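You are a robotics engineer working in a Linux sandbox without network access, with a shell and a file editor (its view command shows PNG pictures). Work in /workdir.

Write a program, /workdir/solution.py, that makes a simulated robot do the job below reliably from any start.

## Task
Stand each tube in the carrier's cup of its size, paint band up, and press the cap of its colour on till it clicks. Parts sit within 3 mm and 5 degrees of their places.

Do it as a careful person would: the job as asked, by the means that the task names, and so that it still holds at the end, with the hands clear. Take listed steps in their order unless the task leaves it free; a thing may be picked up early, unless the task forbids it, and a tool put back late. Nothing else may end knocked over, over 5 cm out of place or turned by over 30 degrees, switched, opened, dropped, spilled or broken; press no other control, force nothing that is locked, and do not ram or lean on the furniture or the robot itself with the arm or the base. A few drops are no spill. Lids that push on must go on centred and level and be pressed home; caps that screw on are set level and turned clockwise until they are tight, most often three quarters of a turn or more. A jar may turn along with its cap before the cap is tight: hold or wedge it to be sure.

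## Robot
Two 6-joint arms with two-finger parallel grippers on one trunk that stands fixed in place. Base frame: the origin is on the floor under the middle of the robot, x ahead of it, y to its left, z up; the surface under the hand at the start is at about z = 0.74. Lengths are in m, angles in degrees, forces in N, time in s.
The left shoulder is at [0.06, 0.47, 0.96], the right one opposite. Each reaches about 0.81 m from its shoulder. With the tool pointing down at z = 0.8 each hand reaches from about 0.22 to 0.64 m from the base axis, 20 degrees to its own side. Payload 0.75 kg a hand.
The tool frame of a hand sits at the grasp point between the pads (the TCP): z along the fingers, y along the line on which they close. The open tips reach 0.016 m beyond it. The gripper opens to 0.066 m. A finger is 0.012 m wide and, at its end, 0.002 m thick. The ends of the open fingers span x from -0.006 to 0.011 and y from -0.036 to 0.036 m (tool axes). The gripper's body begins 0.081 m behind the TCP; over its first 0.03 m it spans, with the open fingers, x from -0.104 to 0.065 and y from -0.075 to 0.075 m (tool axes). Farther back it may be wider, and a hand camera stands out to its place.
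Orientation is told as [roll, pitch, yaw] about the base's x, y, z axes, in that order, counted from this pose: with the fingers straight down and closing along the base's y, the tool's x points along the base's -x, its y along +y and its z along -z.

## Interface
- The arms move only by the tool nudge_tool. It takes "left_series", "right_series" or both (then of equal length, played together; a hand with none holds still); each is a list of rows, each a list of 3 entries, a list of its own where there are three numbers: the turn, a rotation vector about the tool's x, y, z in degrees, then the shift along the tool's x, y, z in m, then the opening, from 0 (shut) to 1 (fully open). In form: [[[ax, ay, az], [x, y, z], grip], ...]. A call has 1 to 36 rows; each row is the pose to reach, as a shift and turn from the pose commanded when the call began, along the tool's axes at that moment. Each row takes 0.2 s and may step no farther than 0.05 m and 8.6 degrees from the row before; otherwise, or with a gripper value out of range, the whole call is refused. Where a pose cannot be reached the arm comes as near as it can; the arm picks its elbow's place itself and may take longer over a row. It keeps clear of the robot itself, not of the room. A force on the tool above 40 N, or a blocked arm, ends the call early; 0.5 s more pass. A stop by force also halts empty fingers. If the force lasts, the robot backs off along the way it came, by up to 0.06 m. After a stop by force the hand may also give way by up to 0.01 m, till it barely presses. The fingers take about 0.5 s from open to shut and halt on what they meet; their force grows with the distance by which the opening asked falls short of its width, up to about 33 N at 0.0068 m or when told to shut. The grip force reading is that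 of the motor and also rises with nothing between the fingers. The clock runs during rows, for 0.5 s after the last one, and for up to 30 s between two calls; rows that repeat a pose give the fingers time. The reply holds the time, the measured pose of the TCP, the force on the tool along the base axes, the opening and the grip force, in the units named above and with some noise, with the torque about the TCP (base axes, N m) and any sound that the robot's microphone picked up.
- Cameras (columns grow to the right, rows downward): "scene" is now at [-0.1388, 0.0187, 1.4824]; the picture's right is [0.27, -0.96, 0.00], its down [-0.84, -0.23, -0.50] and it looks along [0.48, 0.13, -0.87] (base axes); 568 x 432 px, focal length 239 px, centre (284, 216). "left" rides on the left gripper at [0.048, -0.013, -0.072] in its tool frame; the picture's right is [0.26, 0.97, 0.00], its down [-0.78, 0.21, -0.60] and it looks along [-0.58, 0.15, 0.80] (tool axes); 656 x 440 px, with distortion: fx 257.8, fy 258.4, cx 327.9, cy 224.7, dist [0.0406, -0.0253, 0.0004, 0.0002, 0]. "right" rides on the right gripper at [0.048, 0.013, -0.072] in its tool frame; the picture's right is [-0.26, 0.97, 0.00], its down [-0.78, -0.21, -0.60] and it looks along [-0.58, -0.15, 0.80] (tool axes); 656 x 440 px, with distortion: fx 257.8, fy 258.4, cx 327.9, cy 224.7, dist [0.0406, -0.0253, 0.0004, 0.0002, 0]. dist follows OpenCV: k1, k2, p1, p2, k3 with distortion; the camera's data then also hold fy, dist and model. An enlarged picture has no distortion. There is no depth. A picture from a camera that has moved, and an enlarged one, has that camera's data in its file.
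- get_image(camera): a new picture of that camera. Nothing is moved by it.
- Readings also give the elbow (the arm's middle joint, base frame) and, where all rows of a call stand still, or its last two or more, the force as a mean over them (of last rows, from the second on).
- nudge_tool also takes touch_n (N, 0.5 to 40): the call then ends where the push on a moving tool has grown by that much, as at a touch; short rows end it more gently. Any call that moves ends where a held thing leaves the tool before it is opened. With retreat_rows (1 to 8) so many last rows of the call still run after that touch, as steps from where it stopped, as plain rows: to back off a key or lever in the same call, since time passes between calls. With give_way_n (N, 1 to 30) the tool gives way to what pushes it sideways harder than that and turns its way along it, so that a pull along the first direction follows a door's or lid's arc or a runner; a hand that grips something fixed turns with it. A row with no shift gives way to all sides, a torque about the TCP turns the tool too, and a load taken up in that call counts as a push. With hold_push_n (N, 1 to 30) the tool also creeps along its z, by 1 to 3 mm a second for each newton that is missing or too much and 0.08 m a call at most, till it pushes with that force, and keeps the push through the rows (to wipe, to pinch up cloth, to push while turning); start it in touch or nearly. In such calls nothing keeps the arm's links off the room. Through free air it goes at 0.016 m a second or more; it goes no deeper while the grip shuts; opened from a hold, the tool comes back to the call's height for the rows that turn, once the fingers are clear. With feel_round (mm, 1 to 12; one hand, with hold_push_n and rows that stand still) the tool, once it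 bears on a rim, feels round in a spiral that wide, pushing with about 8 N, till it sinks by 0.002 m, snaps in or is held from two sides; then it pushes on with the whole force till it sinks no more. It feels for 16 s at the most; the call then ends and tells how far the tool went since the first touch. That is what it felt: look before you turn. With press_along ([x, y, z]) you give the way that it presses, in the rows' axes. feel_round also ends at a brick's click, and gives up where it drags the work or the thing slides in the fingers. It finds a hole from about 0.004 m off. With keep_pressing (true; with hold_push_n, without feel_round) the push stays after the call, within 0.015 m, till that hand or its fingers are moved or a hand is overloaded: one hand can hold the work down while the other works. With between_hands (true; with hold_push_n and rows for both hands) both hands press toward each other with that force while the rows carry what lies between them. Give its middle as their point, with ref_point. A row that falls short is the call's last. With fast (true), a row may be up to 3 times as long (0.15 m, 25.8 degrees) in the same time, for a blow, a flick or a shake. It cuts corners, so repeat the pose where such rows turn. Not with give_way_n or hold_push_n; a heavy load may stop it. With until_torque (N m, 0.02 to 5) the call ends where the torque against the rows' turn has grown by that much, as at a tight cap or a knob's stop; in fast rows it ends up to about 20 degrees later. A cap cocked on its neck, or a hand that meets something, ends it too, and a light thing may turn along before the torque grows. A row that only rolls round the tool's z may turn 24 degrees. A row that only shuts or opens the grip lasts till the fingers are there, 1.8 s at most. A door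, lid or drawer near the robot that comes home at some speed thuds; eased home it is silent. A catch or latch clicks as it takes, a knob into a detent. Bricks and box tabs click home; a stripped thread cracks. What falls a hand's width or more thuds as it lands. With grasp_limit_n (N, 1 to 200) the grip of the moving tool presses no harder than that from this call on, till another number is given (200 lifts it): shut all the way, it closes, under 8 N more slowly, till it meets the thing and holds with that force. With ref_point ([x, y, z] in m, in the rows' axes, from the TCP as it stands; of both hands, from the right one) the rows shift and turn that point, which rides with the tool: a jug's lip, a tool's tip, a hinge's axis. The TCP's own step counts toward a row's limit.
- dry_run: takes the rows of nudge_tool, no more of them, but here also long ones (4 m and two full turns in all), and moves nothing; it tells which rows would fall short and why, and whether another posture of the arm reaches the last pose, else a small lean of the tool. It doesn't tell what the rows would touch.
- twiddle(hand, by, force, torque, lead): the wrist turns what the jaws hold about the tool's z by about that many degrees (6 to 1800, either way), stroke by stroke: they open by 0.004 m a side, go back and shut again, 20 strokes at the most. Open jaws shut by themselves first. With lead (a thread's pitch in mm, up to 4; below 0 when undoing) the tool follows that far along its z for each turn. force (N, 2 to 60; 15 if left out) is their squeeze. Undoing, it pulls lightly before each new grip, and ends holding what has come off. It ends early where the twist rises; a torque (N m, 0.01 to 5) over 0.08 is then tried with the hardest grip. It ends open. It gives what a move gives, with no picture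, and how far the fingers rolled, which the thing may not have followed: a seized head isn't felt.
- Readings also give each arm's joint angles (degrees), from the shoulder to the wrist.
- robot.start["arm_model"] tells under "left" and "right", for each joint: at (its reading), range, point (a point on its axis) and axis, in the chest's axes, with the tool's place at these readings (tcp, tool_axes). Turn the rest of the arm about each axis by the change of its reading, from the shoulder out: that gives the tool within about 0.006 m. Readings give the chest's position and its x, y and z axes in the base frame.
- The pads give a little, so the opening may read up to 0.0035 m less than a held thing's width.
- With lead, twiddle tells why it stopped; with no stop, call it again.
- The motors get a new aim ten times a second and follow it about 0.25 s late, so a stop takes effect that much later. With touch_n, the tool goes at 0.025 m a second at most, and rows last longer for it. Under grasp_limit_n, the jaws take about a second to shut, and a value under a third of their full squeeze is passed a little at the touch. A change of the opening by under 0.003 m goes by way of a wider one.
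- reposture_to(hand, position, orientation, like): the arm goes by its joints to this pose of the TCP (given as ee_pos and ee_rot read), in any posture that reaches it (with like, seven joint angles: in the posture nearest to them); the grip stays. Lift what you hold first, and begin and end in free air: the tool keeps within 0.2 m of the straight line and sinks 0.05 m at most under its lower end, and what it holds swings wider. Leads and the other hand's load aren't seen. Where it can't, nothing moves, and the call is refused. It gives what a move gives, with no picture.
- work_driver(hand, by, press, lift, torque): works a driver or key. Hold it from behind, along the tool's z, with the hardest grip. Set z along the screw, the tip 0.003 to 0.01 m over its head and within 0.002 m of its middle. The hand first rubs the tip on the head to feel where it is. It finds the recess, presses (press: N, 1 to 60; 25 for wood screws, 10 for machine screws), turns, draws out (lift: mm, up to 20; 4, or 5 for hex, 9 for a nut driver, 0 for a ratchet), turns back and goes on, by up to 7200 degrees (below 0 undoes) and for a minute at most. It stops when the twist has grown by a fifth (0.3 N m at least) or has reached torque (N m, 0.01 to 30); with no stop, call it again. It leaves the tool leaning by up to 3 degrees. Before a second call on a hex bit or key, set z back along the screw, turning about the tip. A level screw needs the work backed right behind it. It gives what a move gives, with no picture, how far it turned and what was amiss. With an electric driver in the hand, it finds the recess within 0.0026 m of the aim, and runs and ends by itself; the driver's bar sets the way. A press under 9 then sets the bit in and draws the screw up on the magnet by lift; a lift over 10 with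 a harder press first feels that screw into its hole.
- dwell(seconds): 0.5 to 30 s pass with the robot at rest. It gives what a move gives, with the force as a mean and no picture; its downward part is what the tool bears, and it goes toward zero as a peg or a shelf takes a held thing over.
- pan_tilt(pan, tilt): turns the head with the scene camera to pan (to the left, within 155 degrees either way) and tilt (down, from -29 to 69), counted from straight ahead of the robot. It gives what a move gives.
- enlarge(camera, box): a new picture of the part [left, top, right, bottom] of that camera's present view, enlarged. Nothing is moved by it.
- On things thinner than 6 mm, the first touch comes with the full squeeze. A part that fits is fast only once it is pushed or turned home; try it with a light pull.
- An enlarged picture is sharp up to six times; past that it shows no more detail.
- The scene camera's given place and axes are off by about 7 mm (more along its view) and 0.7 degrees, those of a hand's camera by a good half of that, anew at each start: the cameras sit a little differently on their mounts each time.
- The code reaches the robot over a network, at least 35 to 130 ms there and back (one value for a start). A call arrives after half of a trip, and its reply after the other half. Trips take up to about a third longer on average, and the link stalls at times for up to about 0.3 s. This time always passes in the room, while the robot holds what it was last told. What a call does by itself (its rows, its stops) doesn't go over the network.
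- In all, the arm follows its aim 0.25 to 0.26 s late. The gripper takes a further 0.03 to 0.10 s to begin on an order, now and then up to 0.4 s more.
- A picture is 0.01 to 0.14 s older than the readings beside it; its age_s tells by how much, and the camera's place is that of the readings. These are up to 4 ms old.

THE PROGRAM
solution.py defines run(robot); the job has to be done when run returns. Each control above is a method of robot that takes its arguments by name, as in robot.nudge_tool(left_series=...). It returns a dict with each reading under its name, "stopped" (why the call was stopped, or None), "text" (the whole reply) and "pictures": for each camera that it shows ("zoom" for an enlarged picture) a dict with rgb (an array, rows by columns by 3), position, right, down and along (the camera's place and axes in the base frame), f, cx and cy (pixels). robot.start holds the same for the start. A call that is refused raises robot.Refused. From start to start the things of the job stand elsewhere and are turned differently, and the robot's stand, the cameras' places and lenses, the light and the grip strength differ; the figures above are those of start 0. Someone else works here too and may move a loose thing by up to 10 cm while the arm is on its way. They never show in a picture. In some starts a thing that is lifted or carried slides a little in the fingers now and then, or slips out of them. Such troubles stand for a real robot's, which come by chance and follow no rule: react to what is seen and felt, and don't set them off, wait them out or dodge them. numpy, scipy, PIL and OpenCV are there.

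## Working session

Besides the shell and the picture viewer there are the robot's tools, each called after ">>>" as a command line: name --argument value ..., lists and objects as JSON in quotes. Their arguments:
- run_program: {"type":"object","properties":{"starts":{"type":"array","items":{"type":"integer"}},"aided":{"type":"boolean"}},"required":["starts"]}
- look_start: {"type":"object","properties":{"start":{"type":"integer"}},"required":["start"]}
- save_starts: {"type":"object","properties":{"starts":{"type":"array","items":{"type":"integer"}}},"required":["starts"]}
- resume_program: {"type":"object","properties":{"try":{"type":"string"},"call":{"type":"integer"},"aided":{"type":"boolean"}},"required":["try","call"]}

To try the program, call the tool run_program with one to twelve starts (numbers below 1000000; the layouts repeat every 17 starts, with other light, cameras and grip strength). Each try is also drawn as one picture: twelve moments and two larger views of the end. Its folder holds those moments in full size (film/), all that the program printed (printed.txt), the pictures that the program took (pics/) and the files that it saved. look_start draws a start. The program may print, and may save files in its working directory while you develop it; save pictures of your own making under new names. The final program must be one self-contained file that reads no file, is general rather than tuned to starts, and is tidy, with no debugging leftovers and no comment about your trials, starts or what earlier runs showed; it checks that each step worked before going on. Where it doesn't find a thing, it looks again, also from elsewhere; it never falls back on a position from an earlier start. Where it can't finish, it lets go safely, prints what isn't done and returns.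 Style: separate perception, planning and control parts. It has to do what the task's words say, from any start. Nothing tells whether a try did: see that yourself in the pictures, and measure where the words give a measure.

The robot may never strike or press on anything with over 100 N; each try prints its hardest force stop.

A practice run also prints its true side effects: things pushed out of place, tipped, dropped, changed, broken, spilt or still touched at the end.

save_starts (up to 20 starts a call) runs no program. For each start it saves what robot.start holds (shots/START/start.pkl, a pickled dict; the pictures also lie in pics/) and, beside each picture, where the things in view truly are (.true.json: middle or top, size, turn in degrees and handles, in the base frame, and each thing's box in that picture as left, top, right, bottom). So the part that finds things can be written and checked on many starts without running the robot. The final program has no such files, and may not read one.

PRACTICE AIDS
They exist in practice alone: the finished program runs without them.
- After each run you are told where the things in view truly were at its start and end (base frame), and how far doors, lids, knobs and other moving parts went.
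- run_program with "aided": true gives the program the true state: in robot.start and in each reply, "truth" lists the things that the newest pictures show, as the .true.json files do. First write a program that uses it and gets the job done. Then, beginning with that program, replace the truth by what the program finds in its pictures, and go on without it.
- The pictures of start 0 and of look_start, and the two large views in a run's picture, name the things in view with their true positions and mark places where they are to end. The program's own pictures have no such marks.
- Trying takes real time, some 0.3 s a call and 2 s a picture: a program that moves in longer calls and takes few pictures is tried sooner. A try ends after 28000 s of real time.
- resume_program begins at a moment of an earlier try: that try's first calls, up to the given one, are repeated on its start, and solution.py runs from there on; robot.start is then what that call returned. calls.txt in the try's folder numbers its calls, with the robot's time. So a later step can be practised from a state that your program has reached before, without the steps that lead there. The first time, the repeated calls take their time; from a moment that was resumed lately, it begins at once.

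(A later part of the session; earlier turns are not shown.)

```bash
cd /workdir/dev; cat src/d_eyes.py
```

```text
# --------------------------------------------------------------------------
# Perception: looking at the parts and searching for them
# --------------------------------------------------------------------------

FOUND, MISSING, HIDDEN = "found", "missing", "hidden"
WORK_AREA = np.array([[0.15, -0.6], [0.82, 0.6]])
Guess = namedtuple("Guess", "parent pose covariance")


def box_around(centre, size):
    return centre + size * np.array(list(itertools.product((-1, 1), repeat=3)))


def flanked(mask, axis, least=4):
    """Where a mask has so many entries set both before and after, along an axis."""
    before = np.cumsum(mask, axis=axis)
    return (before >= least) & (before.take([-1], axis=axis) - before >= least)


class Eyes:
    """Takes pictures and corrects the belief with what they show."""

    GOOD_SHARE, SURE_SHARE = 0.55, 0.7
    WELL_SEEN = 0.3
    MOST_SURPRISE = 4.5
    MOST_ZOOM = 6
    LEEWAY = {"carrier": spreads(10, 10, 0, 0, 0, 4), "held": spreads(8, 1, 8, 1, 10, 1),
              "seated": spreads(1.5, 1.5, 3, 2, 2, 0), "loose": spreads(10, 10, 4, 1, 1, 6)}

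    def __init__(self, rig, belief):
        self.rig, self.belief = rig, belief
        self.missed, self.either_way = set(), set()
        self.whole = {name: self.admit(name, picture)
                      for name, picture in rig.robot.start["pictures"].items()}

    def admit(self, camera, picture):
        self.belief.take_mount(camera, picture_pose(picture))
        return View(camera, picture)

    def take(self, camera, focus=None):
        """A view of the camera, enlarged around the focus points if any."""
        self.rig.come_to_rest()
        if focus is None:
            return self.admit(camera, self.rig.picture(camera))
        whole = self.whole[camera]
        pixels = whole.project(carry(inverse(self.belief.pose(whole.node)), focus))
        low, high = (np.clip(ends, 0, whole.size) for ends in (pixels.min(0), pixels.max(0)))
        size = whole.size * np.clip(np.max((high - low) / whole.size), 1 / self.MOST_ZOOM, 1)
        corner = np.clip((low + high - size) / 2, 0, whole.size - size)
        box = [int(round(value)) for value in np.r_[corner, corner + size]]
        return self.admit(camera, self.rig.picture(camera, box))

    def hider(self, view, part):
        """A test of which points of the part's outline can't be made out."""
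        belief = self.belief
        camera = belief.pose(view.node)
        eye = camera[:3, 3]
        arms = {side: belief.arm_balls(side) for side in SIDES}
        for side, balls in arms.items():
            well_placed = belief.held_by(side) and view.node[1] != side
            balls[:, 3] += (0.002 if well_placed else 0.02) * length(balls[:, :3] - eye)
        balls = np.vstack(list(arms.values()))
        others = solids({other: pose for other, pose in belief.layout().items()
                         if other is not part}, [DECK])

        def hidden(pose, outline):
            pose = camera @ pose
            points = carry(pose, outline[:, :3])
            itself = Cylinders(part.cylinders(pose))
            mask = (balls_hide(balls, eye, points) | others.hide(eye, points, 0.0004)
                    | itself.hide(eye, points, -0.0004))
            if isinstance(part, Carrier):
                black = np.all(outline[:, 9:] == TINTS["black"], axis=1)
                beside = carry(pose, outline[:, :3] + 0.002 * outline[:, 6:9])
                mask |= black & (itself.hide(eye, beside, 0, beyond=True)
                                 | balls_hide(balls, eye, beside, beyond=True))
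            return mask

        return hidden

    def sight(self, view, part, leeway=None):
        pose, covariance = self.belief.expect(part, view.node)
        if leeway is not None:
            covariance = covariance + in_frame(leeway, self.belief.local[part][:3, :3])
        return OutlineFit(view, part, self.hider(view, part)).fit(pose, covariance)

    def convincing(self, sighting):
        """The farther a match lies from what was expected, the better it has to be."""
        return (sighting is not None and sighting.surprise < self.MOST_SURPRISE
                and sighting.share > self.GOOD_SHARE + 0.06 * sighting.surprise)

    def leeway(self, part):
        parent = self.belief.parent[part]
        return self.LEEWAY["carrier" if isinstance(part, Carrier) else "loose" if parent is None
                           else "held" if parent in SIDES else "seated"]

    def find(self, view, part, least_seen=0):
        """Look for a part where it should be, then a little way around.

        Whether a held part has slid is left to the camera of the hand that holds it.
        """
        sighting = self.sight(view, part)
        if sighting is None or sighting.seen < least_seen:
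            return HIDDEN
        if not self.convincing(sighting):
            holder = self.belief.parent[part]
            if sighting.seen < self.WELL_SEEN or holder in SIDES and view.node[1] != holder:
                return HIDDEN
            sighting = self.sight(view, part, self.leeway(part))
            if not (self.convincing(sighting) and sighting.share > self.SURE_SHARE
                    and sighting.seen > self.WELL_SEEN):
                return MISSING
            self.belief.doubt(part, self.leeway(part))
            if holder not in SIDES:
                self.belief.loosen()
        self.accept(view, part, sighting)
        return FOUND

    def accept(self, view, part, sighting):
        self.belief.fuse(part, view.node, sighting)
        self.missed.discard(part)
        if part in self.either_way:
            self.tell_ends(view, part, sighting.pose)

    def shade(self, view, part, pose, line):
        """How strongly a line on a part shows its tint; not a number if it is hidden."""
        points = carry(pose, line[:, :3])
        clear = view.shows(points) & ~self.hider(view, part)(pose, line)
        if clear.mean() < 0.6:
            return np.nan
        return np.median(log_colour(view.sample(view.project(points[clear])[None])) @ line[0, 9:])

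    def banded(self, view, tube, pose):
        """Whether a tube's band stands out from the steel on both sides of it."""
        middle, half_angle = facing(inverse(pose)[:3, 3], tube.radius)
        arcs = (round_edge(height, tube.radius, middle, half_angle / 2, tube.colour)
                for height in (np.mean(tube.band), 0.051, 0.005, -0.03))
        band, *steel = (self.shade(view, tube, pose, arc) for arc in arcs)
        return band > np.fmax.reduce(steel) + 0.25

    def tell_ends(self, view, cap, pose):
        """Settle which way round a cap is: its open end is a bright rim round a dark hollow."""
        facing_top = unit(inverse(pose)[:3, 3])[2]
        end = np.copysign(cap.half, facing_top)
        rings = (round_edge(end, cap.radius - way, 0, np.pi, "black") for way in (0.0015, 0.005))
        rim, within = (self.shade(view, cap, pose, ring) for ring in rings)
        hollowness = within - rim - 0.35
        if abs(facing_top) > 0.4 and abs(hollowness) > 0.1:
            self.either_way.discard(cap)
            if hollowness * facing_top > 0:
                self.belief.hang(cap, self.belief.parent[cap], overturned(self.belief.pose(cap)),
                                 self.leeway(cap))

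    def look(self, camera, parts, focus=None):
        view = self.take(camera, focus)
        return {part: self.find(view, part) for part in parts if self.belief.knows(part)}

    def study(self, camera):
        """Look at all the parts of which a good deal is in view."""
        view = self.take(camera)
        for part in filter(self.belief.knows, self.belief.parts):
            self.find(view, part, self.WELL_SEEN)

    def observe(self, camera, parts, helpers=(), focus=None):
        """Look with a camera and, enlarged, with helping ones; every part must show."""
        results = [self.look(camera, parts)] + [self.look(name, parts, focus) for name in helpers]
        for part in parts:
            if not any(result[part] == FOUND for result in results):
                self.miss(part)

    def keep_track(self, camera, part):
        """Look again at a part that was just seen; it may be hidden now, but not gone."""
        if self.look(camera, [part])[part] == MISSING:
            self.miss(part)

    def miss(self, part):
        self.missed.add(part)
        raise Setback("the %s isn't seen where it was" % part.name)


class Survey:
    """Finds the parts anywhere on the table, with a camera that stands still."""

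    HEADINGS = np.arange(0, 360, 30) * DEG

    def __init__(self, eyes, camera):
        self.eyes, self.belief, self.camera = eyes, eyes.belief, camera
        self.close_ups = []

    @property
    def viewpoint(self):
        return self.belief.pose(("camera", self.camera))

    def overviews(self):
        """A hand's whole picture, or the scene camera's of each half of the table."""
        if self.camera in SIDES:
            return [self.eyes.take(self.camera)]
        return [self.eyes.take(self.camera, np.array([(x, y, TABLE) for x in WORK_AREA[:, 0]
                                                      for y in (-edge / 30, edge)]))
                for edge in WORK_AREA[:, 1]]

    @staticmethod
    def grid(step):
        xs, ys = (np.arange(low, high, step) for low, high in WORK_AREA.T)
        return np.stack(np.meshgrid(xs, ys, indexing="ij"), axis=-1)

    def seen_from_above(self, step, height):
        """A map of how the log colour at a height differs from the table's, and the table's.

        What doesn't lie between bare parts of the table is left blank.
        """
        places = self.grid(step)
        points = np.concatenate([places, np.full(places.shape[:-1] + (1,), height)], axis=-1)
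        points = carry(inverse(self.viewpoint), points)
        colours = np.full(points.shape, np.nan)
        for view in self.overviews:
            shown = view.shows(points)
            colours[shown] = log_colour(view.sample(view.project(points)))[shown]
        shades = colours.mean(axis=-1)
        table = np.median(colours[shades > np.nanpercentile(shades, 75) - 0.4], axis=0)
        change = colours - table
        bare = (np.ptp(change, axis=-1) < 0.15) & (np.abs(shades - table.mean()) < 0.5)
        on_table = flanked(bare, axis=0) | flanked(bare, axis=1)
        return np.nan_to_num(change) * on_table[..., None], table

    def close_up(self, centre, size):
        for view in self.close_ups:
            if view.shows(carry(inverse(self.viewpoint), box_around(centre, size))).all():
                return view
        view = self.eyes.take(self.camera, box_around(centre, size + (0.01, 0.05, 0)))
        self.close_ups.append(view)
        return view

    def view_of(self, part, pose):
        if self.camera in SIDES:
            return self.overviews[0]
        if isinstance(part, Carrier):
            return self.close_up(pose[:3, 3], np.abs(pose[:3, 0]) * 0.12 + (0.06, 0.06, 0.04))
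        return self.close_up(pose[:3, 3], np.abs(pose[:3, 2]) * part.half + (0.04, 0.04, 0.02))

    def patches(self, part, height, step=0.002):
        """The middles of small patches of a part's colour that no other part accounts for.

        The colour has to stand out from the table's and from plain grey.
        """
        change, table = self.seen_from_above(step, height)
        rises = np.stack([change @ TINTS[name] for name in TUBE_RADII])
        own = change @ TINTS[part.colour]
        least = max(0.45, 0.2 - table @ TINTS[part.colour])
        mask = (own > least) & (own >= rises.max(axis=0) - 1e-6)
        others = solids({other: pose for other, pose in self.belief.layout().items()
                         if getattr(other, "colour", None) == part.colour})
        points = np.c_[self.grid(step)[mask], np.full(mask.sum(), height)]
        mask[mask] = ~others.hide(self.viewpoint[:3, 3], points, 0.004, beyond=True)
        _, _, stats, middles = cv2.connectedComponentsWithStats(mask.astype(np.uint8))
        sizes = stats[:, 2:4].max(axis=1) * step
        areas = stats[:, 4] * step ** 2
        return [np.r_[WORK_AREA[0] + middles[i, ::-1] * step, height]
                for i in np.argsort(-areas) if areas[i] > 4e-5 and sizes[i] < 0.085][:5]

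    def carrier_guesses(self, carrier, step=0.004):
        """Poses, either way round, at which four black spots in a row stand on a light plate."""
        grid = self.grid(step)
        dark, _ = self.seen_from_above(step, TABLE + 0.027)
        dark = cv2.blur(np.clip(dark @ TINTS["black"] / 0.9, 0, 1), (5, 5))
        light, _ = self.seen_from_above(step, TABLE + carrier.floor)
        light = (light @ TINTS["grey"] > 0.2) & (light @ TINTS["black"] < 0.3)
        light = cv2.blur(light.astype(float), (3, 3))
        cups = np.array([(x, 0) for x in carrier.cups.values()])
        plate = np.array([(x, y) for x in np.linspace(-0.135, 0.135, 7) for y in (-0.038, 0.029)])

        def mean_at(image, middles, points):
            index = np.rint((middles[:, None] + points - WORK_AREA[0]) / step).astype(int)
            index = np.clip(index, 0, np.array(image.shape) - 1)
            return image[index[..., 0], index[..., 1]].mean(axis=1)

        spots = grid[(dark > 0.6) & (cv2.blur(light, (21, 21)) > 0.1)]
        guesses = []
        for heading in np.arange(0, 360, 4) * DEG if len(spots) else ():
            axes = rotation(0, 0, heading)
            turn = axes[:2, :2].T
            middles = spots - cups[2] @ turn
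            scores = 2 * mean_at(dark, middles, cups @ turn) + mean_at(light, middles, plate @ turn)
            guesses.append((scores.max(), np.r_[middles[scores.argmax()], TABLE], axes))
        guesses.sort(key=lambda guess: -guess[0])
        yield [Guess(None, spun(pose_of(middle, axes), turn), spreads(6, 6, 0.3, 0.1, 0.1, 3))
               for _, middle, axes in guesses[:7] for turn in (0, np.pi)]

    def seated_guesses(self, part):
        if not self.belief.knows(part.mate) or lean_of(self.belief.pose(part.mate)) > 10 * DEG:
            return []
        return [Guess(part.mate, part.home(self.belief.layout()), Eyes.LEEWAY["seated"])]

    def cap_guesses(self, cap):
        """On its tube or on the table; failing that, on its side, on something low or askew."""
        seats = self.seated_guesses(cap)
        yield seats + [
            Guess(None, pose_of(spot), spreads(6, 6, 0.3, 0.3, 0.3, 0))
            for spot in self.patches(cap, TABLE + cap.half)]
        yield [Guess(None, lying(spot, heading), spreads(6, 6, 2, 1, 1, 10))
               for spot in self.patches(cap, TABLE + cap.radius) for heading in self.HEADINGS[:6]
               ] + [Guess(None, pose_of(spot), spreads(6, 6, 5, 8, 8, 0))
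                    for spot in self.patches(cap, TABLE + cap.half + Carrier.floor)]
        tilts = [pose_of(axes=tool_axes(heading, 0.3) @ FINGERS_DOWN)
                 for heading in self.HEADINGS[::2]]
        yield [Guess(None, shifted(seat.pose, 0.013 * UP) @ tilt, spreads(4, 4, 4, 10, 10, 0))
               for seat in seats for tilt in tilts]

    def tube_guesses(self, tube):
        """In its cup, in the rack or on the table; failing that, leaning, on end or caught."""
        band = pose_of(-np.mean(tube.band) * UP)
        rails = Cylinders(self.belief.fixtures)
        spots = [spot for spot in self.patches(tube, TABLE + tube.height_in_rack)
                 if not self.belief.fixtures or rails.gap(np.r_[spot, 0][None]) < 0.02]
        spots = spots or self.patches(tube, TABLE + tube.radius)
        yield self.seated_guesses(tube) + [
            Guess(None, lying(spot, heading) @ band, spreads(9, 9, 4, 0.7, 0.7, 10))
            for spot in spots for heading in self.HEADINGS]
        yield [Guess(None, lying(spot, heading) @ band, spreads(10, 10, 10, 8, 8, 10))
               for spot in self.patches(tube, TABLE + tube.radius + 0.015)
               for heading in self.HEADINGS
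               ] + [Guess(None, pose_of(spot) @ band, spreads(8, 8, 4, 4, 4, 0))
                    for spot in self.patches(tube, TABLE + 0.097)]
        mouths = [self.belief.pose(tube.mate) @ pose_of((x, 0, Carrier.rim - 0.005))
                  for x in Carrier.cups.values() if self.belief.knows(tube.mate)]
        tilts = [pose_of(axes=rotation(0, lean * DEG, 0)) for lean in (-25, -12, 12, 25)]
        yield [Guess(None, mouth @ tilt @ pose_of(tube.half * UP), spreads(6, 6, 4, 6, 6, 0))
               for mouth in mouths for tilt in tilts]

    def confirm(self, part):
        """Whether a part is seen about where it was, or is hidden there and wasn't missed."""
        if not self.belief.knows(part):
            return False
        if self.eyes.find(self.view_of(part, self.belief.pose(part)), part) == MISSING:
            self.eyes.missed.add(part)
        return part not in self.eyes.missed

    def try_guess(self, part, guess):
        view = self.view_of(part, guess.pose)
        self.belief.hang(part, *guess)
        sighting = self.eyes.sight(view, part)
        valid = sighting is not None and sighting.seen > Eyes.WELL_SEEN
        self.belief.forget(part)
        if valid and isinstance(part, Tube) and guess.parent is None:
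            valid = self.eyes.banded(view, part, sighting.pose)
        return sighting.share if valid else 0, guess, view, sighting

    def adopt(self, part, guesses):
        """Keep the best of some guesses for a part, if it fits well."""
        share, guess, view, sighting = max((self.try_guess(part, guess) for guess in guesses),
                                           key=lambda result: result[0])
        if share <= Eyes.SURE_SHARE:
            return False
        self.belief.hang(part, *guess)
        self.eyes.either_way.discard(part)
        if isinstance(part, Cap) and guess.parent is None:
            self.eyes.either_way.add(part)
        self.eyes.accept(view, part, sighting)
        return True

    def search(self, part):
        """Look for a part anywhere, in the likely poses first."""
        self.belief.forget(part)
        rounds = {Carrier: self.carrier_guesses, Cap: self.cap_guesses, Tube: self.tube_guesses}
        return any(self.adopt(part, guesses) for guesses in rounds[type(part)](part) if guesses)

    def search_hand(self, side, part):
        """Look for a held part that has slid between the pads or swung about their line."""
        pose, leeway = self.belief.pose(part), Eyes.LEEWAY["held"]
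        pads = self.belief.pose(side) @ pose_of((PAD_X, 0, 0.005))
        swings = [pads @ pose_of(axes=rotation(0, angle, 0)) @ inverse(pads)
                  for angle in np.arange(-84, 85, 12) * DEG]
        height = (inverse(pose) @ pads)[2, 3]
        slides = [pose_of(way * UP) for way in np.arange(-8, 9) * 0.016
                  if way == 0 or abs(height - way) < part.half]
        if not self.adopt(part, [Guess(side, swing @ pose @ slide, leeway)
                                 for swing in swings for slide in slides]):
            self.belief.hang(part, side, pose, leeway)
```

```bash
cd /workdir/dev; cat src/e_plan.py
```

```text
# --------------------------------------------------------------------------
# Planning
# --------------------------------------------------------------------------

Stance = namedtuple("Stance", "cost side grip q")
NO_STANCE = Stance(np.inf, None, None, None)


def cheapest(options):
    return min(options, key=lambda option: option.cost, default=NO_STANCE)


def possible(stance, deed):
    if stance.cost == np.inf:
        raise Setback("there is no way to " + deed)
    return stance


def dearer(stance, extra):
    return stance._replace(cost=stance.cost + extra)


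def grip_pose(slant, height, depth):
    """A part's pose in the tool frame.

    The fingers are slanted from its axis, meet it so high above its middle,
    and hold it so far beyond the tool's centre point.
    """
    axes = tool_axes(0, slant).T
    return pose_of((PAD_X, 0, depth) - height * axes[:, 2], axes)


def grip_height(grip):
    return inverse(grip)[2, 3]


def usual_grips(part, pose=pose_of(UP), height=0.01):
    """The grips worth trying for a part that lies at a pose, with their costs."""
    if isinstance(part, Tube):
        depth = max(0.002, TABLE + 0.02 - pose[2, 3])
        return [(abs(slant - 72) / 15, grip_pose(slant * DEG, height, depth))
                for slant in (58, 65, 72, 80, 90)]
    lean = lean_of(pose) / DEG
    slants = ((0, 15, 30, 40, 48, 55) if lean < 45 else
              (45, 55, 70, 90) if lean < 135 else (138, 144, 150))
    return [(abs(slant - 30) / 30, grip_pose(slant * DEG, 0.002 * np.sign(90 - slant), 0.009))
            for slant in slants]


def odd_grips(part, pose, heights=(-0.04, -0.02, 0, 0.02, 0.04)):
    """Grips that only serve to fetch a part from an awkward place."""
    if isinstance(part, Tube):
        depth = max(0.002, TABLE + 0.02 - pose[2, 3])
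    else:
        depth, heights = 0.009, (0,)
    return [(100 * abs(height) + abs(slant - 90) / 30, grip_pose(way * slant * DEG, height, depth))
            for slant in (35, 45, 60, 75, 90, 105, 120, 135, 145)
            for way in (1, -1) for height in heights]


def opening_for(part):
    return min(2 * part.radius + 0.02, FULL_OPENING)


class Planner:
    """Chooses grips, postures and paths; postures are true joint angles."""

    LIFT = 0.06
    LEAST_GAP = 0.004
    TRAVEL_GAP = 0.03
    ROOM = np.array([[0.0, -0.75, TABLE], [0.83, 0.75, 1.4]])

    def __init__(self, belief, carrier):
        self.belief, self.chains, self.carrier = belief, belief.chains, carrier
        self.unlucky = {side: np.zeros((0, 6)) for side in SIDES}

    # Single postures

    def obstacles(self, layout, without=()):
        kept = {part: pose for part, pose in layout.items()
                if part not in without and self.belief.parent.get(part) not in SIDES}
        return solids(kept, self.belief.fixtures + [DECK])

    def margin(self, side, q):
        return self.chains[side].margin(q - self.belief.errors[side][0])

    def strain(self, side, q):
        """How awkward a posture is: near a stop, straight, or like one that failed."""
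        margin, wrist, elbow = self.margin(side, q) / DEG, abs(q[4]) / DEG, q[2] / DEG
        if margin < 2 or wrist < 10 or elbow < 22:
            return np.inf
        return (max(0, 12 - margin) ** 2 / 50 + max(0, 28 - wrist) ** 2 / 120
                + max(0, 70 - elbow) ** 2 / 700 + 0.25 * abs(q[3]) + 0.05 * abs(q[5])
                + np.sum(np.exp(-(length(self.unlucky[side] - q) / (25 * DEG)) ** 2)))

    def avoid(self, side):
        self.unlucky[side] = np.vstack([self.unlucky[side], self.belief.true_joints(side)])

    def follow(self, side, q, tool):
        """The posture for a tool pose near a given one, if there is such."""
        near = [posture + np.round((q - posture) / (2 * np.pi)) * 2 * np.pi
                for posture in self.chains[side].postures(tool)]
        best = min(near, key=lambda posture: length(posture - q), default=None)
        if best is None or self.margin(side, best) < 0 or np.max(np.abs(best - q)) > 45 * DEG:
            return None
        return best

    def gap(self, side, q, opening, obstacles):
        fingers, body = self.chains[side].balls(q, opening)
        above_table = min(np.min(body[:, 2] - body[:, 3]),
                          np.min(fingers[:, 2] - fingers[:, 3]) + 0.02) - TABLE
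        return min(obstacles.gap(np.vstack([fingers, body])), above_table)

    def stance(self, side, part, grip, pose, obstacles, way_out=UP):
        """The best posture that has the part at a pose and can draw back."""
        tool, options = pose @ inverse(grip), []
        drawn_back = shifted(tool, self.LIFT * way_out)
        eye = carry(tool, self.belief.local["camera", side][:3, 3]) + 0.01 * way_out
        for q in self.chains[side].postures(tool):
            roll = abs(q[3] - self.belief.joints[side][3])
            cost = self.strain(side, q) + 0.12 * roll * self.dangles(side)
            back = self.follow(side, q, drawn_back) if cost < np.inf else None
            if back is None:
                continue
            gap = min(self.gap(side, posture, opening_for(part), obstacles)
                      for posture in (q, (q + back) / 2, back))
            if gap > self.LEAST_GAP:
                cost += 0.3 * min(self.strain(side, back), 5) + 4 * max(0, 1 - gap / 0.025) ** 2
                cost += 6 * obstacles.hide(eye, box_around(pose[:3, 3], 0.008), 0).mean()
                options.append(Stance(cost, side, grip, q))
        return cheapest(options)

    def best_stance(self, side, part, grip, pose, obstacles):
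        """The best stance among the ways round the part's axis."""
        if abs(pose[2, 2]) > 0.7:
            spins = [(0, angle) for angle in np.arange(0, 360, 10) * DEG]
        else:
            down = np.arctan2(-pose[2, 1], -pose[2, 0]) - np.arctan2(grip[2, 1], grip[2, 0])
            spins = [((roll / 12) ** 2, down + roll * DEG) for roll in range(-30, 31, 10)]
        return cheapest(dearer(self.stance(side, part, grip, spun(pose, angle), obstacles), extra)
                        for extra, angle in spins)

    # Moving a part

    def placing(self, side, part, grip, layout):
        obstacles = self.obstacles(layout, (part, part.mate) if isinstance(part, Cap) else (part,))
        return self.best_stance(side, part, grip, part.home(layout), obstacles)

    def pushing(self, cap, layout):
        """A stance with the shut fingertips just over a cap that sits on its tube."""
        options = []
        for side, slant in itertools.product(SIDES, np.array([0, 15, 30, 45, 60]) * DEG):
            grip = grip_pose(slant, cap.half + 0.003 + 0.0085 * np.sin(slant), 0.016)
            options.append(dearer(self.placing(side, cap, grip, layout), 3 * slant))
        return cheapest(options)

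    def order(self, caps, failures):
        """The order in which finished tubes are least in the way of the rest.

        A part that keeps failing is left for later, where that shuts nothing in.
        """
        layout, row = self.belief.layout(), list(self.carrier.cups)

        def neighbours(cap, others):
            return frozenset(other for other in others
                             if abs(row.index(other.colour) - row.index(cap.colour)) == 1)

        def effort(part, later):
            return min([100] + [extra + self.placing(side, part, grip, later).cost
                                for side in SIDES for extra, grip in usual_grips(part)])

        @functools.lru_cache(None)
        def cost_of(cap, done):
            later = dict(layout)
            for finished in done | {cap}:
                for part in (finished.mate, finished):
                    later[part] = part.home(later)
            return effort(cap.mate, later) + effort(cap, later)

        return min(itertools.permutations(caps), key=lambda order: sum(
            cost_of(cap, neighbours(cap, order[:i]))
            - 5 * i * ((failures[cap] + failures[cap.mate]) // 3) for i, cap in enumerate(order)))

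    def meeting(self, tube, giver, giving_grip, taking_grip):
        """Stances for the giving and the taking hand, with the tube upright, if any."""
        obstacles, options = self.obstacles(self.belief.layout()), []
        for x, turn, spread in itertools.product((0.36, 0.44), (-20, 0, 20), (50, 65, 80)):
            stances = []
            for side, grip in ((giver, giving_grip), (OTHER[giver], taking_grip)):
                heading = rotation(0, 0, (turn - self.chains[side].sign * spread) * DEG)
                fingers = inverse(grip)[:3, 2]
                pose = spun(pose_of((x, 0, 1.0), heading), -np.arctan2(fingers[1], fingers[0]))
                way_out = -pose[:3, :3] @ fingers
                stances.append(self.stance(side, tube, grip, pose, obstacles, way_out))
            options.append((sum(stance.cost for stance in stances) + (80 - spread) / 30, stances))
        for cost, stances in sorted(options, key=lambda option: option[0]):
            if cost < np.inf and self.LEAST_GAP < ball_gap(*(
                    np.vstack(self.chains[stance.side].balls(stance.q, opening_for(tube)))
                    for stance in stances)):
                return stances
        return None

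    # Looking and travelling

    def viewpoint(self, side, target, bearing, rise, distance, roll):
        """The postures that show a target in the free part of the hand's picture."""
        sight = tool_axes(bearing, np.pi / 2 - rise)[:, 2]
        axes = rotation(*sight * roll) @ tool_axes(bearing, np.pi / 2 - rise - 16 * DEG)
        eye = target - distance * sight
        tool = pose_of(eye - axes @ self.chains[side].camera[:3, 3], axes)
        return eye, [q for q in self.chains[side].postures(tool) if self.strain(side, q) < np.inf]

    def bearing(self, side, target):
        return np.arctan2(*(target - self.chains[side].shoulder)[1::-1])

    def calibration_postures(self, side, target):
        """A few very different postures from which the hand sees the target."""
        obstacles, postures = self.obstacles(self.belief.layout()), []
        for turn, rise, roll in ((0, 70, 0), (0, 65, 70), (35, 35, 0), (-35, 35, 0), (0, 65, -70)):
            for distance in (0.27, 0.31, 0.36, 0.42):
                _, options = self.viewpoint(side, target, self.bearing(side, target) + turn * DEG,
                                            rise * DEG, distance, roll * DEG)
                options = [q for q in options if self.gap(side, q, FULL_OPENING, obstacles) > 0.055]
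                if options:
                    postures.append(min(options, key=lambda q: self.strain(side, q)))
                    break
        return postures

    def overlooking(self, side, target):
        """A posture from which the hand looks steeply down on the target, if any."""
        obstacles = self.obstacles(self.belief.layout())
        for rise, distance, turn in itertools.product(
                (70, 55, 42, 95), (0.32, 0.38, 0.45), (0, 30, -30)):
            eye, options = self.viewpoint(side, target, self.bearing(side, target) + turn * DEG,
                                          rise * DEG, distance, 0)
            if Cylinders(DECK).hide(eye, target[None], 0)[0]:
                continue
            for q in sorted(options, key=lambda q: self.strain(side, q)):
                high = self.chains[side].pose(q)[2, 3] > TABLE + 0.19
                if high and self.gap(side, q, FULL_OPENING, obstacles) > 0.055:
                    return q
        return None

    def waiting(self, part, stance):
        """A posture above a stance, with the part clear of any tube that stands."""
        tool, home = self.chains[stance.side].pose(stance.q), part.home(self.belief.layout())
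        tops = [pose[2, 3] + other.half for other, pose in self.belief.layout().items()
                if self.belief.parent[other] in self.belief.parts]
        least = part.depth + 0.035
        highest = max([top + 0.015 - (home[2, 3] - part.half) for top in tops] + [least])
        posture = stance.q
        for rise in np.linspace(0, highest, 7):
            above = self.follow(stance.side, posture, shifted(tool, rise * UP))
            if above is None or np.max(np.abs(above - posture)) > 25 * DEG:
                if rise <= least:
                    raise Setback("there is no way to wait above the " + part.mate.name)
                break
            posture = above
        return posture

    def watching(self, side, points, worker):
        """A posture that shows the points from across the working hand's way."""
        other, target = OTHER[side], points.mean(axis=0)
        obstacles = self.obstacles(self.belief.layout())
        standing = self.obstacles(self.belief.layout(), (self.carrier,))
        at_work = np.vstack(self.chains[other].balls(worker, FULL_OPENING))
        swept = np.vstack([at_work, at_work + (0, 0, 0.04, 0), self.belief.arm_balls(other)])
        across = self.chains[other].pose(worker)[:3, 1]
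        options = []
        for turn, rise, distance, roll in itertools.product(
                np.arange(-90, 91, 15), (25, 38, 50), (0.24, 0.3, 0.38, 0.46), (0, -50, 50)):
            bearing = self.bearing(side, target) + turn * DEG
            eye, postures = self.viewpoint(side, target, bearing, rise * DEG, distance, roll * DEG)
            if postures:
                blocked = balls_hide(at_work, eye, points) | standing.hide(eye, points, 0.004)
                cost = (10 * blocked.mean() + 6 * distance + abs(rise - 35) / 30
                        + 2 * (1 - abs(across[:2] @ (np.cos(bearing), np.sin(bearing)))))
                options += [Stance(cost + 0.5 * self.strain(side, q), side, None, q)
                            for q in postures]
        for option in sorted(options, key=lambda option: option.cost):
            balls = np.vstack(self.chains[side].balls(option.q, FULL_OPENING))
            room = min(self.gap(side, option.q, FULL_OPENING, obstacles), ball_gap(balls, swept))
            if room > 0.04:
                return option.q
        return None

    def dangles(self, side):
        """Whether the hand's load hangs so far below the grip that it must stay upright."""
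        held = self.belief.held_by(side)
        return held is not None and grip_height(self.belief.local[held]) > 0.025

    def parked(self, side):
        chain = self.chains[side]
        place = chain.shoulder + (0.24, 0.08 * chain.sign, 0.06)
        posture = chain.postures(pose_of(place, tool_axes(self.bearing(side, place), 0)))[0]
        if self.dangles(side):
            axis = self.belief.local[self.belief.held_by(side)][:3, 2]
            posture[4] -= np.clip(np.arctan2(-axis[0], -axis[2]), 0, np.pi / 2)
        return posture

    def travel_gap(self, side):
        """A function that tells how much room a posture leaves the arm and its load."""
        belief, chain = self.belief, self.chains[side]
        obstacles, other = self.obstacles(belief.layout()), belief.arm_balls(OTHER[side])
        held, foreign = belief.held_by(side), belief.held_by(OTHER[side])
        load = carry_balls(belief.local[held], held.balls()) if held else np.zeros((0, 4))
        if foreign:
            other = np.vstack([other, carry_balls(belief.pose(foreign), foreign.balls())])

        def gap(q):
            tool = chain.pose(q)
            balls = np.vstack(chain.balls(q, belief.openings[side]) + (carry_balls(tool, load),))
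            walls = min(np.min(tool[:3, 3] - self.ROOM[0]), np.min(self.ROOM[1] - tool[:3, 3]))
            return min(obstacles.gap(balls), ball_gap(balls, other), walls,
                       np.min(balls[:, 2] - balls[:, 3]) - TABLE)

        return gap

    def route(self, side, goal):
        """Postures to pass through, in straight lines of the joints, to the goal.

        A tighter way is taken only where there is no roomy one.
        """
        chain, start, gap = self.chains[side], self.belief.true_joints(side), self.travel_gap(side)
        ends = [(chain.pose(q)[:3, 3], gap(q) - 0.003) for q in (start, goal)]

        def needed(q, squeeze):
            place = chain.pose(q)[:3, 3]
            roomy = min([self.TRAVEL_GAP]
                        + [room + 0.1 * length(place - end) for end, room in ends])
            return min(roomy, max(roomy - squeeze, self.LEAST_GAP))

        def clear(path, squeeze):
            for a, b in zip(path, path[1:]):
                count = int(np.max(np.abs(b - a)) / (3 * DEG)) + 2
                if any(gap(q) < needed(q, squeeze) for q in np.linspace(a, b, count)):
                    return False
            return True

        def raised(q, rise):
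            above = self.follow(side, q, shifted(chain.pose(q), rise * UP)) if rise else None
            return [] if above is None else [above]

        def paths():
            rises = sorted(itertools.product((0, 0.05, 0.1, 0.15), repeat=2), key=sum)
            legs = [([start] + raised(start, first), raised(goal, last) + [goal])
                    for first, last in rises]
            for head, tail in legs:
                yield head + tail
            random = np.random.default_rng(0)
            for head, tail in 20 * legs:
                detour = random.normal((0, -0.35, 0, 0, 0, 0), (0.25, 0.2, 0.25, 0.4, 0.4, 0.4))
                detour = np.clip((start + goal) / 2 + detour, chain.low + 0.1, chain.high - 0.1)
                yield head + [detour] + tail

        for squeeze, path in itertools.product((0, 0.012), paths()):
            if clear(path, squeeze):
                return path[1:]
        raise Setback("there is no free way for the %s arm" % side)


def remembered(method):
    """Lets a method work out its result only once for the same arguments."""
    @functools.wraps(method)
    def recall(self, *arguments):
        key = (method,) + tuple(np.asarray(argument).tobytes() for argument in arguments)
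        if key not in self.results:
            self.results[key] = method(self, *arguments)
        return self.results[key]

    return recall


class Itinerary:
    """Chooses how a part gets home: straight, through the other hand or by way of the table.

    The cost of a stance includes that of the steps which have to follow it.
    """

    EASY, DETOUR = 8, 5
    GRIPS_APART = 0.04

    def __init__(self, planner, part):
        self.planner, self.part, self.layout = planner, part, planner.belief.layout()
        self.obstacles, self.results = planner.obstacles(self.layout, (part,)), {}

    @remembered
    def stance(self, side, grip, pose):
        return self.planner.best_stance(side, self.part, grip, pose, self.obstacles)

    @remembered
    def placing(self, side, grip):
        return self.planner.placing(side, self.part, grip, self.layout)

    @remembered
    def taking_over(self, giver, grip):
        """The other hand's stance at a tube's home, with a grip beside the giver's.

        A tube that is held near its foot would swing over when raised upright.
        """
        tube, held_at = self.part, grip_height(grip)
        if not isinstance(tube, Tube) or held_at < -0.025:
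            return NO_STANCE
        stances = [dearer(self.placing(OTHER[giver], other), extra + self.DETOUR)
                   for height in (held_at + self.GRIPS_APART, held_at - self.GRIPS_APART)
                   if -0.01 < height < tube.half - 0.012
                   for extra, other in usual_grips(tube, height=height)]
        for stance in sorted(stances, key=lambda stance: stance.cost):
            if stance.cost < np.inf and self.planner.meeting(tube, giver, grip, stance.grip):
                return stance
        return NO_STANCE

    @remembered
    def rests(self, upright):
        """Poses in which the part can rest on the table, the roomy and central ones first."""
        part = self.part
        height = (part.half if upright else
                  max(part.radius, 0.017) if isinstance(part, Tube) else part.radius)
        spots = itertools.product(np.arange(0.28, 0.65, 0.06), np.arange(-0.36, 0.37, 0.06),
                                  [TABLE + height])
        poses = ([pose_of(spot) for spot in spots] if upright else
                 [lying(spot, turn) for spot in spots for turn in np.arange(0, 360, 45) * DEG])
        rooms = [self.obstacles.gap(carry_balls(pose, part.balls())) for pose in poses]
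        ranks = np.argsort([0.3 * length(pose[:2, 3] - (0.42, 0)) - min(room, 0.1)
                            for pose, room in zip(poses, rooms)])
        return [poses[i] for i in ranks if rooms[i] > 0.04][:30 if upright else 200]

    def setting_down(self, side, grip):
        """The best of the first few stances that put the part where it can be gripped anew.

        A cap is stood on its rim if the hand then clears the table.
        """
        upright = isinstance(self.part, Cap) and -grip[2, 2] > np.cos(62 * DEG)
        stances = ((self.stance(side, grip, rest), rest) for rest in self.rests(upright))
        options = (dearer(stance, self.usual_picking(rest).cost)
                   for stance, rest in stances if stance.cost < self.EASY)
        options = (option for option in options if option.cost < np.inf)
        return dearer(cheapest(itertools.islice(options, 6 if upright else 24)), self.DETOUR)

    def putting_away(self, side, grip):
        """A stance that puts the part down anyhow.

        A cap rolls easily, so it is stood on an end if it can be; a tube may be let down askew.
        """
        def tipped(rest, angle):
            end = pose_of(np.sign(angle) * self.part.half * UP)
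            return rest @ end @ pose_of(axes=rotation(0, angle, 0)) @ inverse(end)

        if isinstance(self.part, Cap):
            options = [(0, pose) for rest in self.rests(True) for pose in (rest, overturned(rest))]
            options += [(20, rest) for rest in self.rests(False)]
        else:
            options = [(abs(angle) / 2, tipped(rest, angle * DEG))
                       for rest in self.rests(False) for angle in range(-60, 61, 20)]
        return cheapest(dearer(self.stance(side, grip, pose), extra) for extra, pose in options)

    def passing_on(self, side, grip):
        taking = self.taking_over(side, grip)
        return taking if taking.cost < np.inf else self.setting_down(side, grip)

    def picking(self, pose, grips, onward, least=0):
        """The best stance for picking the part, given what each grip costs later on."""
        best = NO_STANCE
        stances = [dearer(self.stance(side, grip, pose), extra)
                   for side in SIDES for extra, grip in grips]
        for stance in sorted(stances, key=lambda stance: stance.cost):
            if stance.cost + least < best.cost:
                best = cheapest([best, dearer(stance, onward(stance.side, stance.grip).cost)])
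        return best

    def picking_or(self, pose, detour):
        """Pick the part to place it at once or, where that is hard, to make a detour."""
        best = self.picking(pose, usual_grips(self.part, pose), self.placing)
        if best.cost <= self.EASY:
            return best
        low_grips = usual_grips(self.part, pose, height=-0.006)
        return cheapest([best, self.picking(pose, low_grips, detour, self.DETOUR)])

    @remembered
    def usual_picking(self, pose):
        return self.picking_or(pose, self.taking_over)

    def first_step(self, way=(0, 0, 0)):
        """The stance in which to pick the part where it lies, or so far from there."""
        pose = shifted(self.layout[self.part], way)
        best = self.picking_or(pose, self.passing_on)
        if best.cost == np.inf:
            best = self.picking(pose, odd_grips(self.part, pose), self.next_step)
        return best

    def drawing(self, way, side, grip):
        """The stance at the part as it lies, if the hand can go along the way from there."""
        tool = self.planner.chains[side].pose(self.stance(side, grip, self.layout[self.part]).q)
        return self.planner.stance(side, self.part, grip, tool @ grip, self.obstacles,
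                                   way / Planner.LIFT)

    def pulling(self):
        """A stance at a lying tube's end, and a way along its axis to where it can be picked."""
        tube, pose = self.part, self.layout[self.part]
        ends = (1, -1) if isinstance(tube, Tube) and abs(pose[2, 2]) < 0.15 else ()
        for distance, end in itertools.product((0.1, 0.07, 0.04), ends):
            tip = carry(pose, end * tube.half * UP)
            way = end * distance * pose[:3, 2] * (1, 1, 0)
            if self.obstacles.gap(rod(tip + way / 2, tip + way, tube.radius, tube.radius)) > 0.02:
                stance = self.picking(pose, odd_grips(tube, pose, [end * (tube.half - 0.01)]),
                                      functools.partial(self.drawing, way))
                if stance.cost < np.inf and self.first_step(way).cost < np.inf:
                    return stance, way
        return NO_STANCE, None

    def next_step(self, side, grip):
        """The stance to which a held part goes next."""
        direct = self.placing(side, grip)
        if direct.cost <= self.EASY:
            return direct
        return cheapest([direct, self.passing_on(side, grip)])
```

```bash
cd /workdir/dev; cat src/f_control.py src/h_job.py
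```

```text
# --------------------------------------------------------------------------
# Control
# --------------------------------------------------------------------------

class Rig:
    """The link to the robot; it passes readings on to the arms and counts clicks."""

    def __init__(self, robot, belief):
        self.robot, self.at_rest, self.clicks = robot, True, 0
        self.arms = {side: Arm(self, belief, side) for side in SIDES}
        self.read(robot.start)

    def read(self, reply):
        for arm in self.arms.values():
            arm.read(reply)

    def call(self, name, **arguments):
        try:
            reply = getattr(self.robot, name)(**arguments)
        except self.robot.Refused as refusal:
            raise Setback("%s was refused: %s" % (name, refusal)) from refusal
        self.clicks += any(word in str(reply.get("heard")) for word in ("snap", "click"))
        return reply

    def move(self, name, **arguments):
        reply = self.call(name, **arguments)
        self.at_rest = False
        self.read(reply)
        return reply

    def come_to_rest(self):
        if not self.at_rest:
            self.move("dwell", seconds=0.8)
            self.at_rest = True

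    def picture(self, camera, box=None):
        if box is None:
            return self.call("get_image", camera=camera)["pictures"][camera]
        return self.call("enlarge", camera=camera, box=box)["pictures"]["zoom"]


class Arm:
    """Drives one arm.  A joint sags under gravity and sticks within a band
    of its aim, so the aim is set that far ahead; what is left over is learnt
    from step to step, for each way that the joint turns.
    """

    SAG = np.array([0, 0.166, 0.16, 0.48, 0.48, 0]) * DEG
    STICK = np.array([0.28, 0.10, 0.22, 0.12, 0.12, 0.2]) * DEG
    STICK_PER_TORQUE = np.array([0, 0.083, 0.035, 0, 0, 0]) * DEG
    NEGLIGIBLE = np.array([0.06, 0.08, 0.1, 0.2, 0.15, 0.3]) * DEG
    RUN_UP = np.array([0.8, 1.0, 1.2, 1.2, 1.2, 1.2]) * DEG
    LONGEST_STRIDE = 24 * DEG

    def __init__(self, rig, belief, side):
        self.rig, self.belief, self.side = rig, belief, side
        self.chain = belief.chains[side]
        self.q, self.aim, self.width = None, None, FULL_OPENING
        self.trims, self.opening, self.stopped = np.zeros((2, 6)), 1.0, False

    def read(self, reply):
        """The joint angles, refined by the finer reading of the tool's pose."""
        q = np.delete(reply[self.side + "_joint angles"], 2) * DEG
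        tool = self.chain.pose(q)
        weights = np.array([10, 10, 10, 1, 1, 1.0])
        rows = weights[:, None] * (adjoint(inverse(tool)) @ self.chain.jacobian(q))
        miss = weights * to_twist(inverse(tool) @ read_pose(reply, self.side))
        self.q = q + np.linalg.solve(rows.T @ rows + np.eye(6), rows.T @ miss)
        self.width = reply[self.side + "_gripper_width"]
        self.belief.take_reading(self.side, self.q, self.width)

    def send(self, aim):
        """Aim the joints; close to the other hand, only the tool can be aimed."""
        aim = np.clip(aim, self.chain.low + 0.2 * DEG, self.chain.high - 0.2 * DEG)
        tool = self.chain.pose(aim)
        angles = Rotation.from_matrix(tool[:3, :3] @ FINGERS_DOWN).as_euler("xyz", degrees=True)
        try:
            reply = self.rig.move("reposture_to", hand=self.side, position=tool[:3, 3].tolist(),
                                  orientation=angles.tolist(),
                                  like=np.insert(aim / DEG, 2, 0.0).tolist())
        except Setback:
            start = self.resting_aim() if self.aim is None else self.aim
            count = min(int(np.max(np.abs(aim - start)) / (1.5 * DEG)) + 2, 36)
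            back = inverse(self.chain.pose(start))
            reply = self.nudge([to_twist(back @ self.chain.pose(q))
                                for q in np.linspace(start, aim, count + 1)[1:]])
        self.aim = aim
        self.check(reply)

    def nudge(self, twists, **options):
        series = [[(twist[3:] / DEG).tolist(), twist[:3].tolist(), self.opening]
                  for twist in twists]
        return self.rig.move("nudge_tool", **{self.side + "_series": series}, **options)

    def check(self, reply):
        self.stopped = bool(reply["stopped"])
        if self.stopped:
            self.aim = None
            raise Setback("the %s arm was stopped: %s" % (self.side, reply["stopped"]))

    def play(self, q):
        """The middle and the half width of the band in which the joints stick."""
        torques = self.belief.torques(self.side, q)
        return -self.SAG * torques, self.STICK + self.STICK_PER_TORQUE * np.abs(torques)

    def step(self, posture, settle=False):
        """One move toward a true posture; joints that are there are left in their band."""
        goal = posture - self.belief.joint_error(self.side, posture)
        change = goal - self.q
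        way = (change > 0).astype(int), np.arange(6)
        sag, band = self.play(goal)
        urge = np.minimum(np.abs(change) / self.NEGLIGIBLE, 1)
        self.send(goal + sag + urge * band * np.sign(change)
                  + urge * self.trims[way] + (1 - urge) * self.trims.mean(axis=0))
        if settle:
            self.rig.come_to_rest()
        if length(change) > 15 * DEG:
            self.trims *= 0.5
        else:
            telling = settle | (np.abs(change) > self.RUN_UP / 2)
            self.trims[way] += 0.6 * telling * (goal - self.q)
            self.trims = np.clip(self.trims, -0.8 * DEG, 0.8 * DEG)

    def run_up(self, start, posture):
        """Come to a posture with all joints well under way, so that they stick alike each time."""
        change = posture - start
        self.step(posture - np.copysign(np.maximum(np.abs(change), self.RUN_UP), change))
        self.step(posture, settle=True)

    def go_on(self, change):
        """Go on the way of the run-up, with the aim just as far ahead."""
        self.send(self.aim + change)

    def travel(self, path):
        start = self.belief.true_joints(self.side)
        for goal in path:
            count = int(np.max(np.abs(goal - start)) / self.LONGEST_STRIDE) + 1
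            for posture in np.linspace(start, goal, count + 1)[1:]:
                self.step(posture)
            start = goal

    def resting_aim(self):
        return self.q + self.play(self.q)[0]

    def relax(self):
        """Stop pushing: aim at where the arm is."""
        self.send(self.resting_aim())

    def set_fingers(self, width):
        self.opening = float(np.clip(width / FULL_OPENING, 0, 1))
        self.check(self.nudge(np.zeros((3, 6))))

    def press_down(self, force):
        down = -UP @ self.belief.pose(self.side)[:3, :3]
        self.nudge(np.zeros((8, 6)), hold_push_n=force, press_along=down.tolist())
        self.aim = None


# --------------------------------------------------------------------------
# The job
# --------------------------------------------------------------------------

class Job:
    """Takes one part after another home, and takes stock after any setback."""

    HEAD_POSES = ((0, 50), (14, 55), (-14, 45))
    LOOKOUTS = ((0.38, 0.12), (0.62, 0.12), (0.62, 0.4), (0.38, 0.4), (0.2, 0.42), (0.2, 0.15))
    MOST_STEPS, MOST_FAILURES = 100, 12

    def __init__(self, robot):
        self.carrier = Carrier()
        self.tubes = [Tube(colour, self.carrier) for colour in TUBE_RADII]
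        self.caps = [Cap(tube) for tube in self.tubes]
        self.parts = [self.carrier, *self.tubes, *self.caps]
        self.belief = Belief({side: Chain(side, robot.start) for side in SIDES}, self.parts)
        self.rig = Rig(robot, self.belief)
        self.eyes = Eyes(self.rig, self.belief)
        self.planner = Planner(self.belief, self.carrier)
        self.skills = Skills(self.rig, self.eyes, self.planner)
        self.uncalibrated, self.order, self.failures = list(SIDES), (), Counter()

    # Taking stock

    def outlooks(self):
        """Points one camera after another at the table, and yields its name."""
        for side in SIDES:
            self.skills.park(side)
        for pan, tilt in self.HEAD_POSES:
            self.rig.move("pan_tilt", pan=pan, tilt=tilt)
            self.eyes.take("scene")
            yield "scene"
        for side, (x, y) in itertools.product(SIDES, self.LOOKOUTS):
            target = np.array([x, y * self.belief.chains[side].sign, TABLE])
            if not self.belief.held_by(side) and self.skills.overlook(side, target):
                yield side

    def survey(self):
        """See or find each part that isn't in a hand, if need be from elsewhere.

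        A part that was seen to be home is more likely covered than gone, so it
        is looked for only there, until no view is left.
        """
        belief = self.belief
        lost = [part for part in self.parts if belief.parent.get(part) not in SIDES
                and (belief.knows(part) or self.failures[part] < self.MOST_FAILURES)]
        home = set(filter(self.seated, self.tubes + self.caps)) - self.eyes.missed

        def located(survey, part):
            hangs_on_lost = part in belief.parent and not belief.knows(part)
            if part in home or hangs_on_lost:
                return survey.confirm(part)
            return survey.confirm(part) or survey.search(part)

        for camera in self.outlooks():
            survey = Survey(self.eyes, camera)
            lost = [part for part in lost if not located(survey, part)]
            if not lost:
                return
        self.failures.update(3 * lost)
        for part in filter(belief.knows, lost):
            belief.forget(part)

    def calibrate(self, side):
        """Learn an arm's errors from seeing the parts in several postures."""
        layout, shoulder = self.belief.layout(), self.belief.chains[side].shoulder
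        places = sorted((pose[:3, 3] for pose in layout.values()),
                        key=lambda place: length(place - shoulder))
        target = (np.mean(places[:4], axis=0) + layout[self.carrier][:3, 3]) / 2
        self.skills.park(OTHER[side])
        for posture in self.planner.calibration_postures(side, target):
            self.skills.travel(side, posture)
            self.eyes.study(side)

    def note_rack(self):
        """The tubes start out on two rails, which stay in the way."""
        for tube in filter(self.belief.knows, self.tubes):
            pose = self.belief.pose(tube)
            across = unit(np.cross(pose[:3, 2], UP))
            for along in (-0.04, 0.04):
                centre = carry(pose, along * UP)
                self.belief.fixtures.append(np.r_[centre[:2], TABLE + 0.018, across, 0.04, 0.009])

    def take_stock(self):
        for side in SIDES:
            self.skills.back_off(side)
        self.survey()
        if not self.belief.knows(self.carrier):
            raise Setback("the carrier isn't to be found")
        while self.uncalibrated:
            self.calibrate(self.uncalibrated[0])
            self.uncalibrated.pop(0)
        if not self.belief.fixtures:
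            self.note_rack()
        undone = [cap for cap in self.caps if not self.done(cap)]
        self.order = self.planner.order(undone, self.failures)

    # Working

    def seated(self, part):
        return self.belief.knows(part) and self.belief.parent[part] is part.mate

    def done(self, part):
        return self.seated(part) and (isinstance(part, Tube) or part in self.skills.clicked)

    def next_part(self):
        """What is in a hand comes first, then each tube and its cap in turn.

        A part that keeps failing is given up in the end.
        """
        for side in SIDES:
            held = self.belief.held_by(side)
            if held and self.failures[held] < 2 * self.MOST_FAILURES:
                return held
        due = [cap if self.done(cap.mate) else cap.mate for cap in self.order]
        return next((part for part in due if not self.done(part) and self.belief.knows(part)
                     and self.failures[part] < self.MOST_FAILURES), None)

    def fetch(self, part):
        """Pick a part; where that seems impossible, look closer or pull it nearer."""
        stance = Itinerary(self.planner, part).first_step()
        if stance.cost == np.inf:
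            self.skills.inspect(part)
            stance = Itinerary(self.planner, part).first_step()
        if stance.cost < np.inf:
            self.skills.pick(part, stance)
        else:
            stance, way = Itinerary(self.planner, part).pulling()
            self.skills.pull(part, possible(stance, "take the %s to its place" % part.name), way)

    def deliver(self, side, part):
        """Take a held part home, or pass it on if that is the easier way."""
        itinerary, grip = Itinerary(self.planner, part), self.belief.local[part]
        stance = itinerary.next_step(side, grip)
        if stance.cost == np.inf:
            self.put_away(side, part)
            raise Setback("the %s couldn't be placed as it was held" % part.name)
        if stance.side != side:
            self.skills.hand_over(side, part, stance.grip)
        elif stance is not itinerary.placing(side, grip):
            self.skills.set_down(part, stance)
        elif isinstance(part, Tube):
            self.skills.stand(part, stance)
        else:
            self.skills.press_on(part, stance)

    def put_away(self, side, part):
        itinerary = Itinerary(self.planner, part)
        stance = itinerary.putting_away(side, self.belief.local[part])
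        self.skills.set_down(part, possible(stance, "put the %s down" % part.name))

    def advance(self, part):
        """Take a part one step nearer to its home; a load that isn't seen is put down."""
        parent = self.belief.parent[part]
        if parent is None:
            self.fetch(part)
        elif parent not in SIDES:
            stance = self.planner.pushing(part, self.belief.layout())
            self.skills.push_home(part, possible(stance, "press on the %s" % part.name))
        elif self.failures[part] < self.MOST_FAILURES and part not in self.eyes.missed and (
                isinstance(part, Tube) or self.done(part.mate)):
            self.deliver(parent, part)
        else:
            self.put_away(parent, part)

    def work(self):
        """Go on until, after a fresh look, nothing is left that can be done."""
        unsure = True
        for _ in range(self.MOST_STEPS):
            part = None
            try:
                if unsure:
                    self.take_stock()
                part = self.next_part()
                if part is None and unsure:
                    return
                unsure = part is None
                if part:
                    self.advance(part)
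            except Setback as setback:
                self.note(part, setback)
                unsure = True
                if self.failures[None] > self.MOST_FAILURES:
                    return

    def note(self, part, setback):
        print("Setback:", setback)
        self.failures[part] += 1
        self.belief.loosen()
        for side in SIDES:
            self.planner.avoid(side)

    def finish(self):
        """Empty and clear the hands, and tell what is left undone."""
        for side in SIDES:
            try:
                self.skills.back_off(side)
                if self.belief.held_by(side):
                    self.put_away(side, self.belief.held_by(side))
                self.skills.park(side)
            except Setback as setback:
                print("The %s hand isn't clear: %s" % (side, setback))
        undone = [part.name for part in self.tubes + self.caps if not self.done(part)]
        if undone:
            print("Not done:", ", ".join(undone))
        else:
            print("All tubes stand and all caps clicked.")


def run(robot):
    job = Job(robot)
    job.work()
    job.finish()
```

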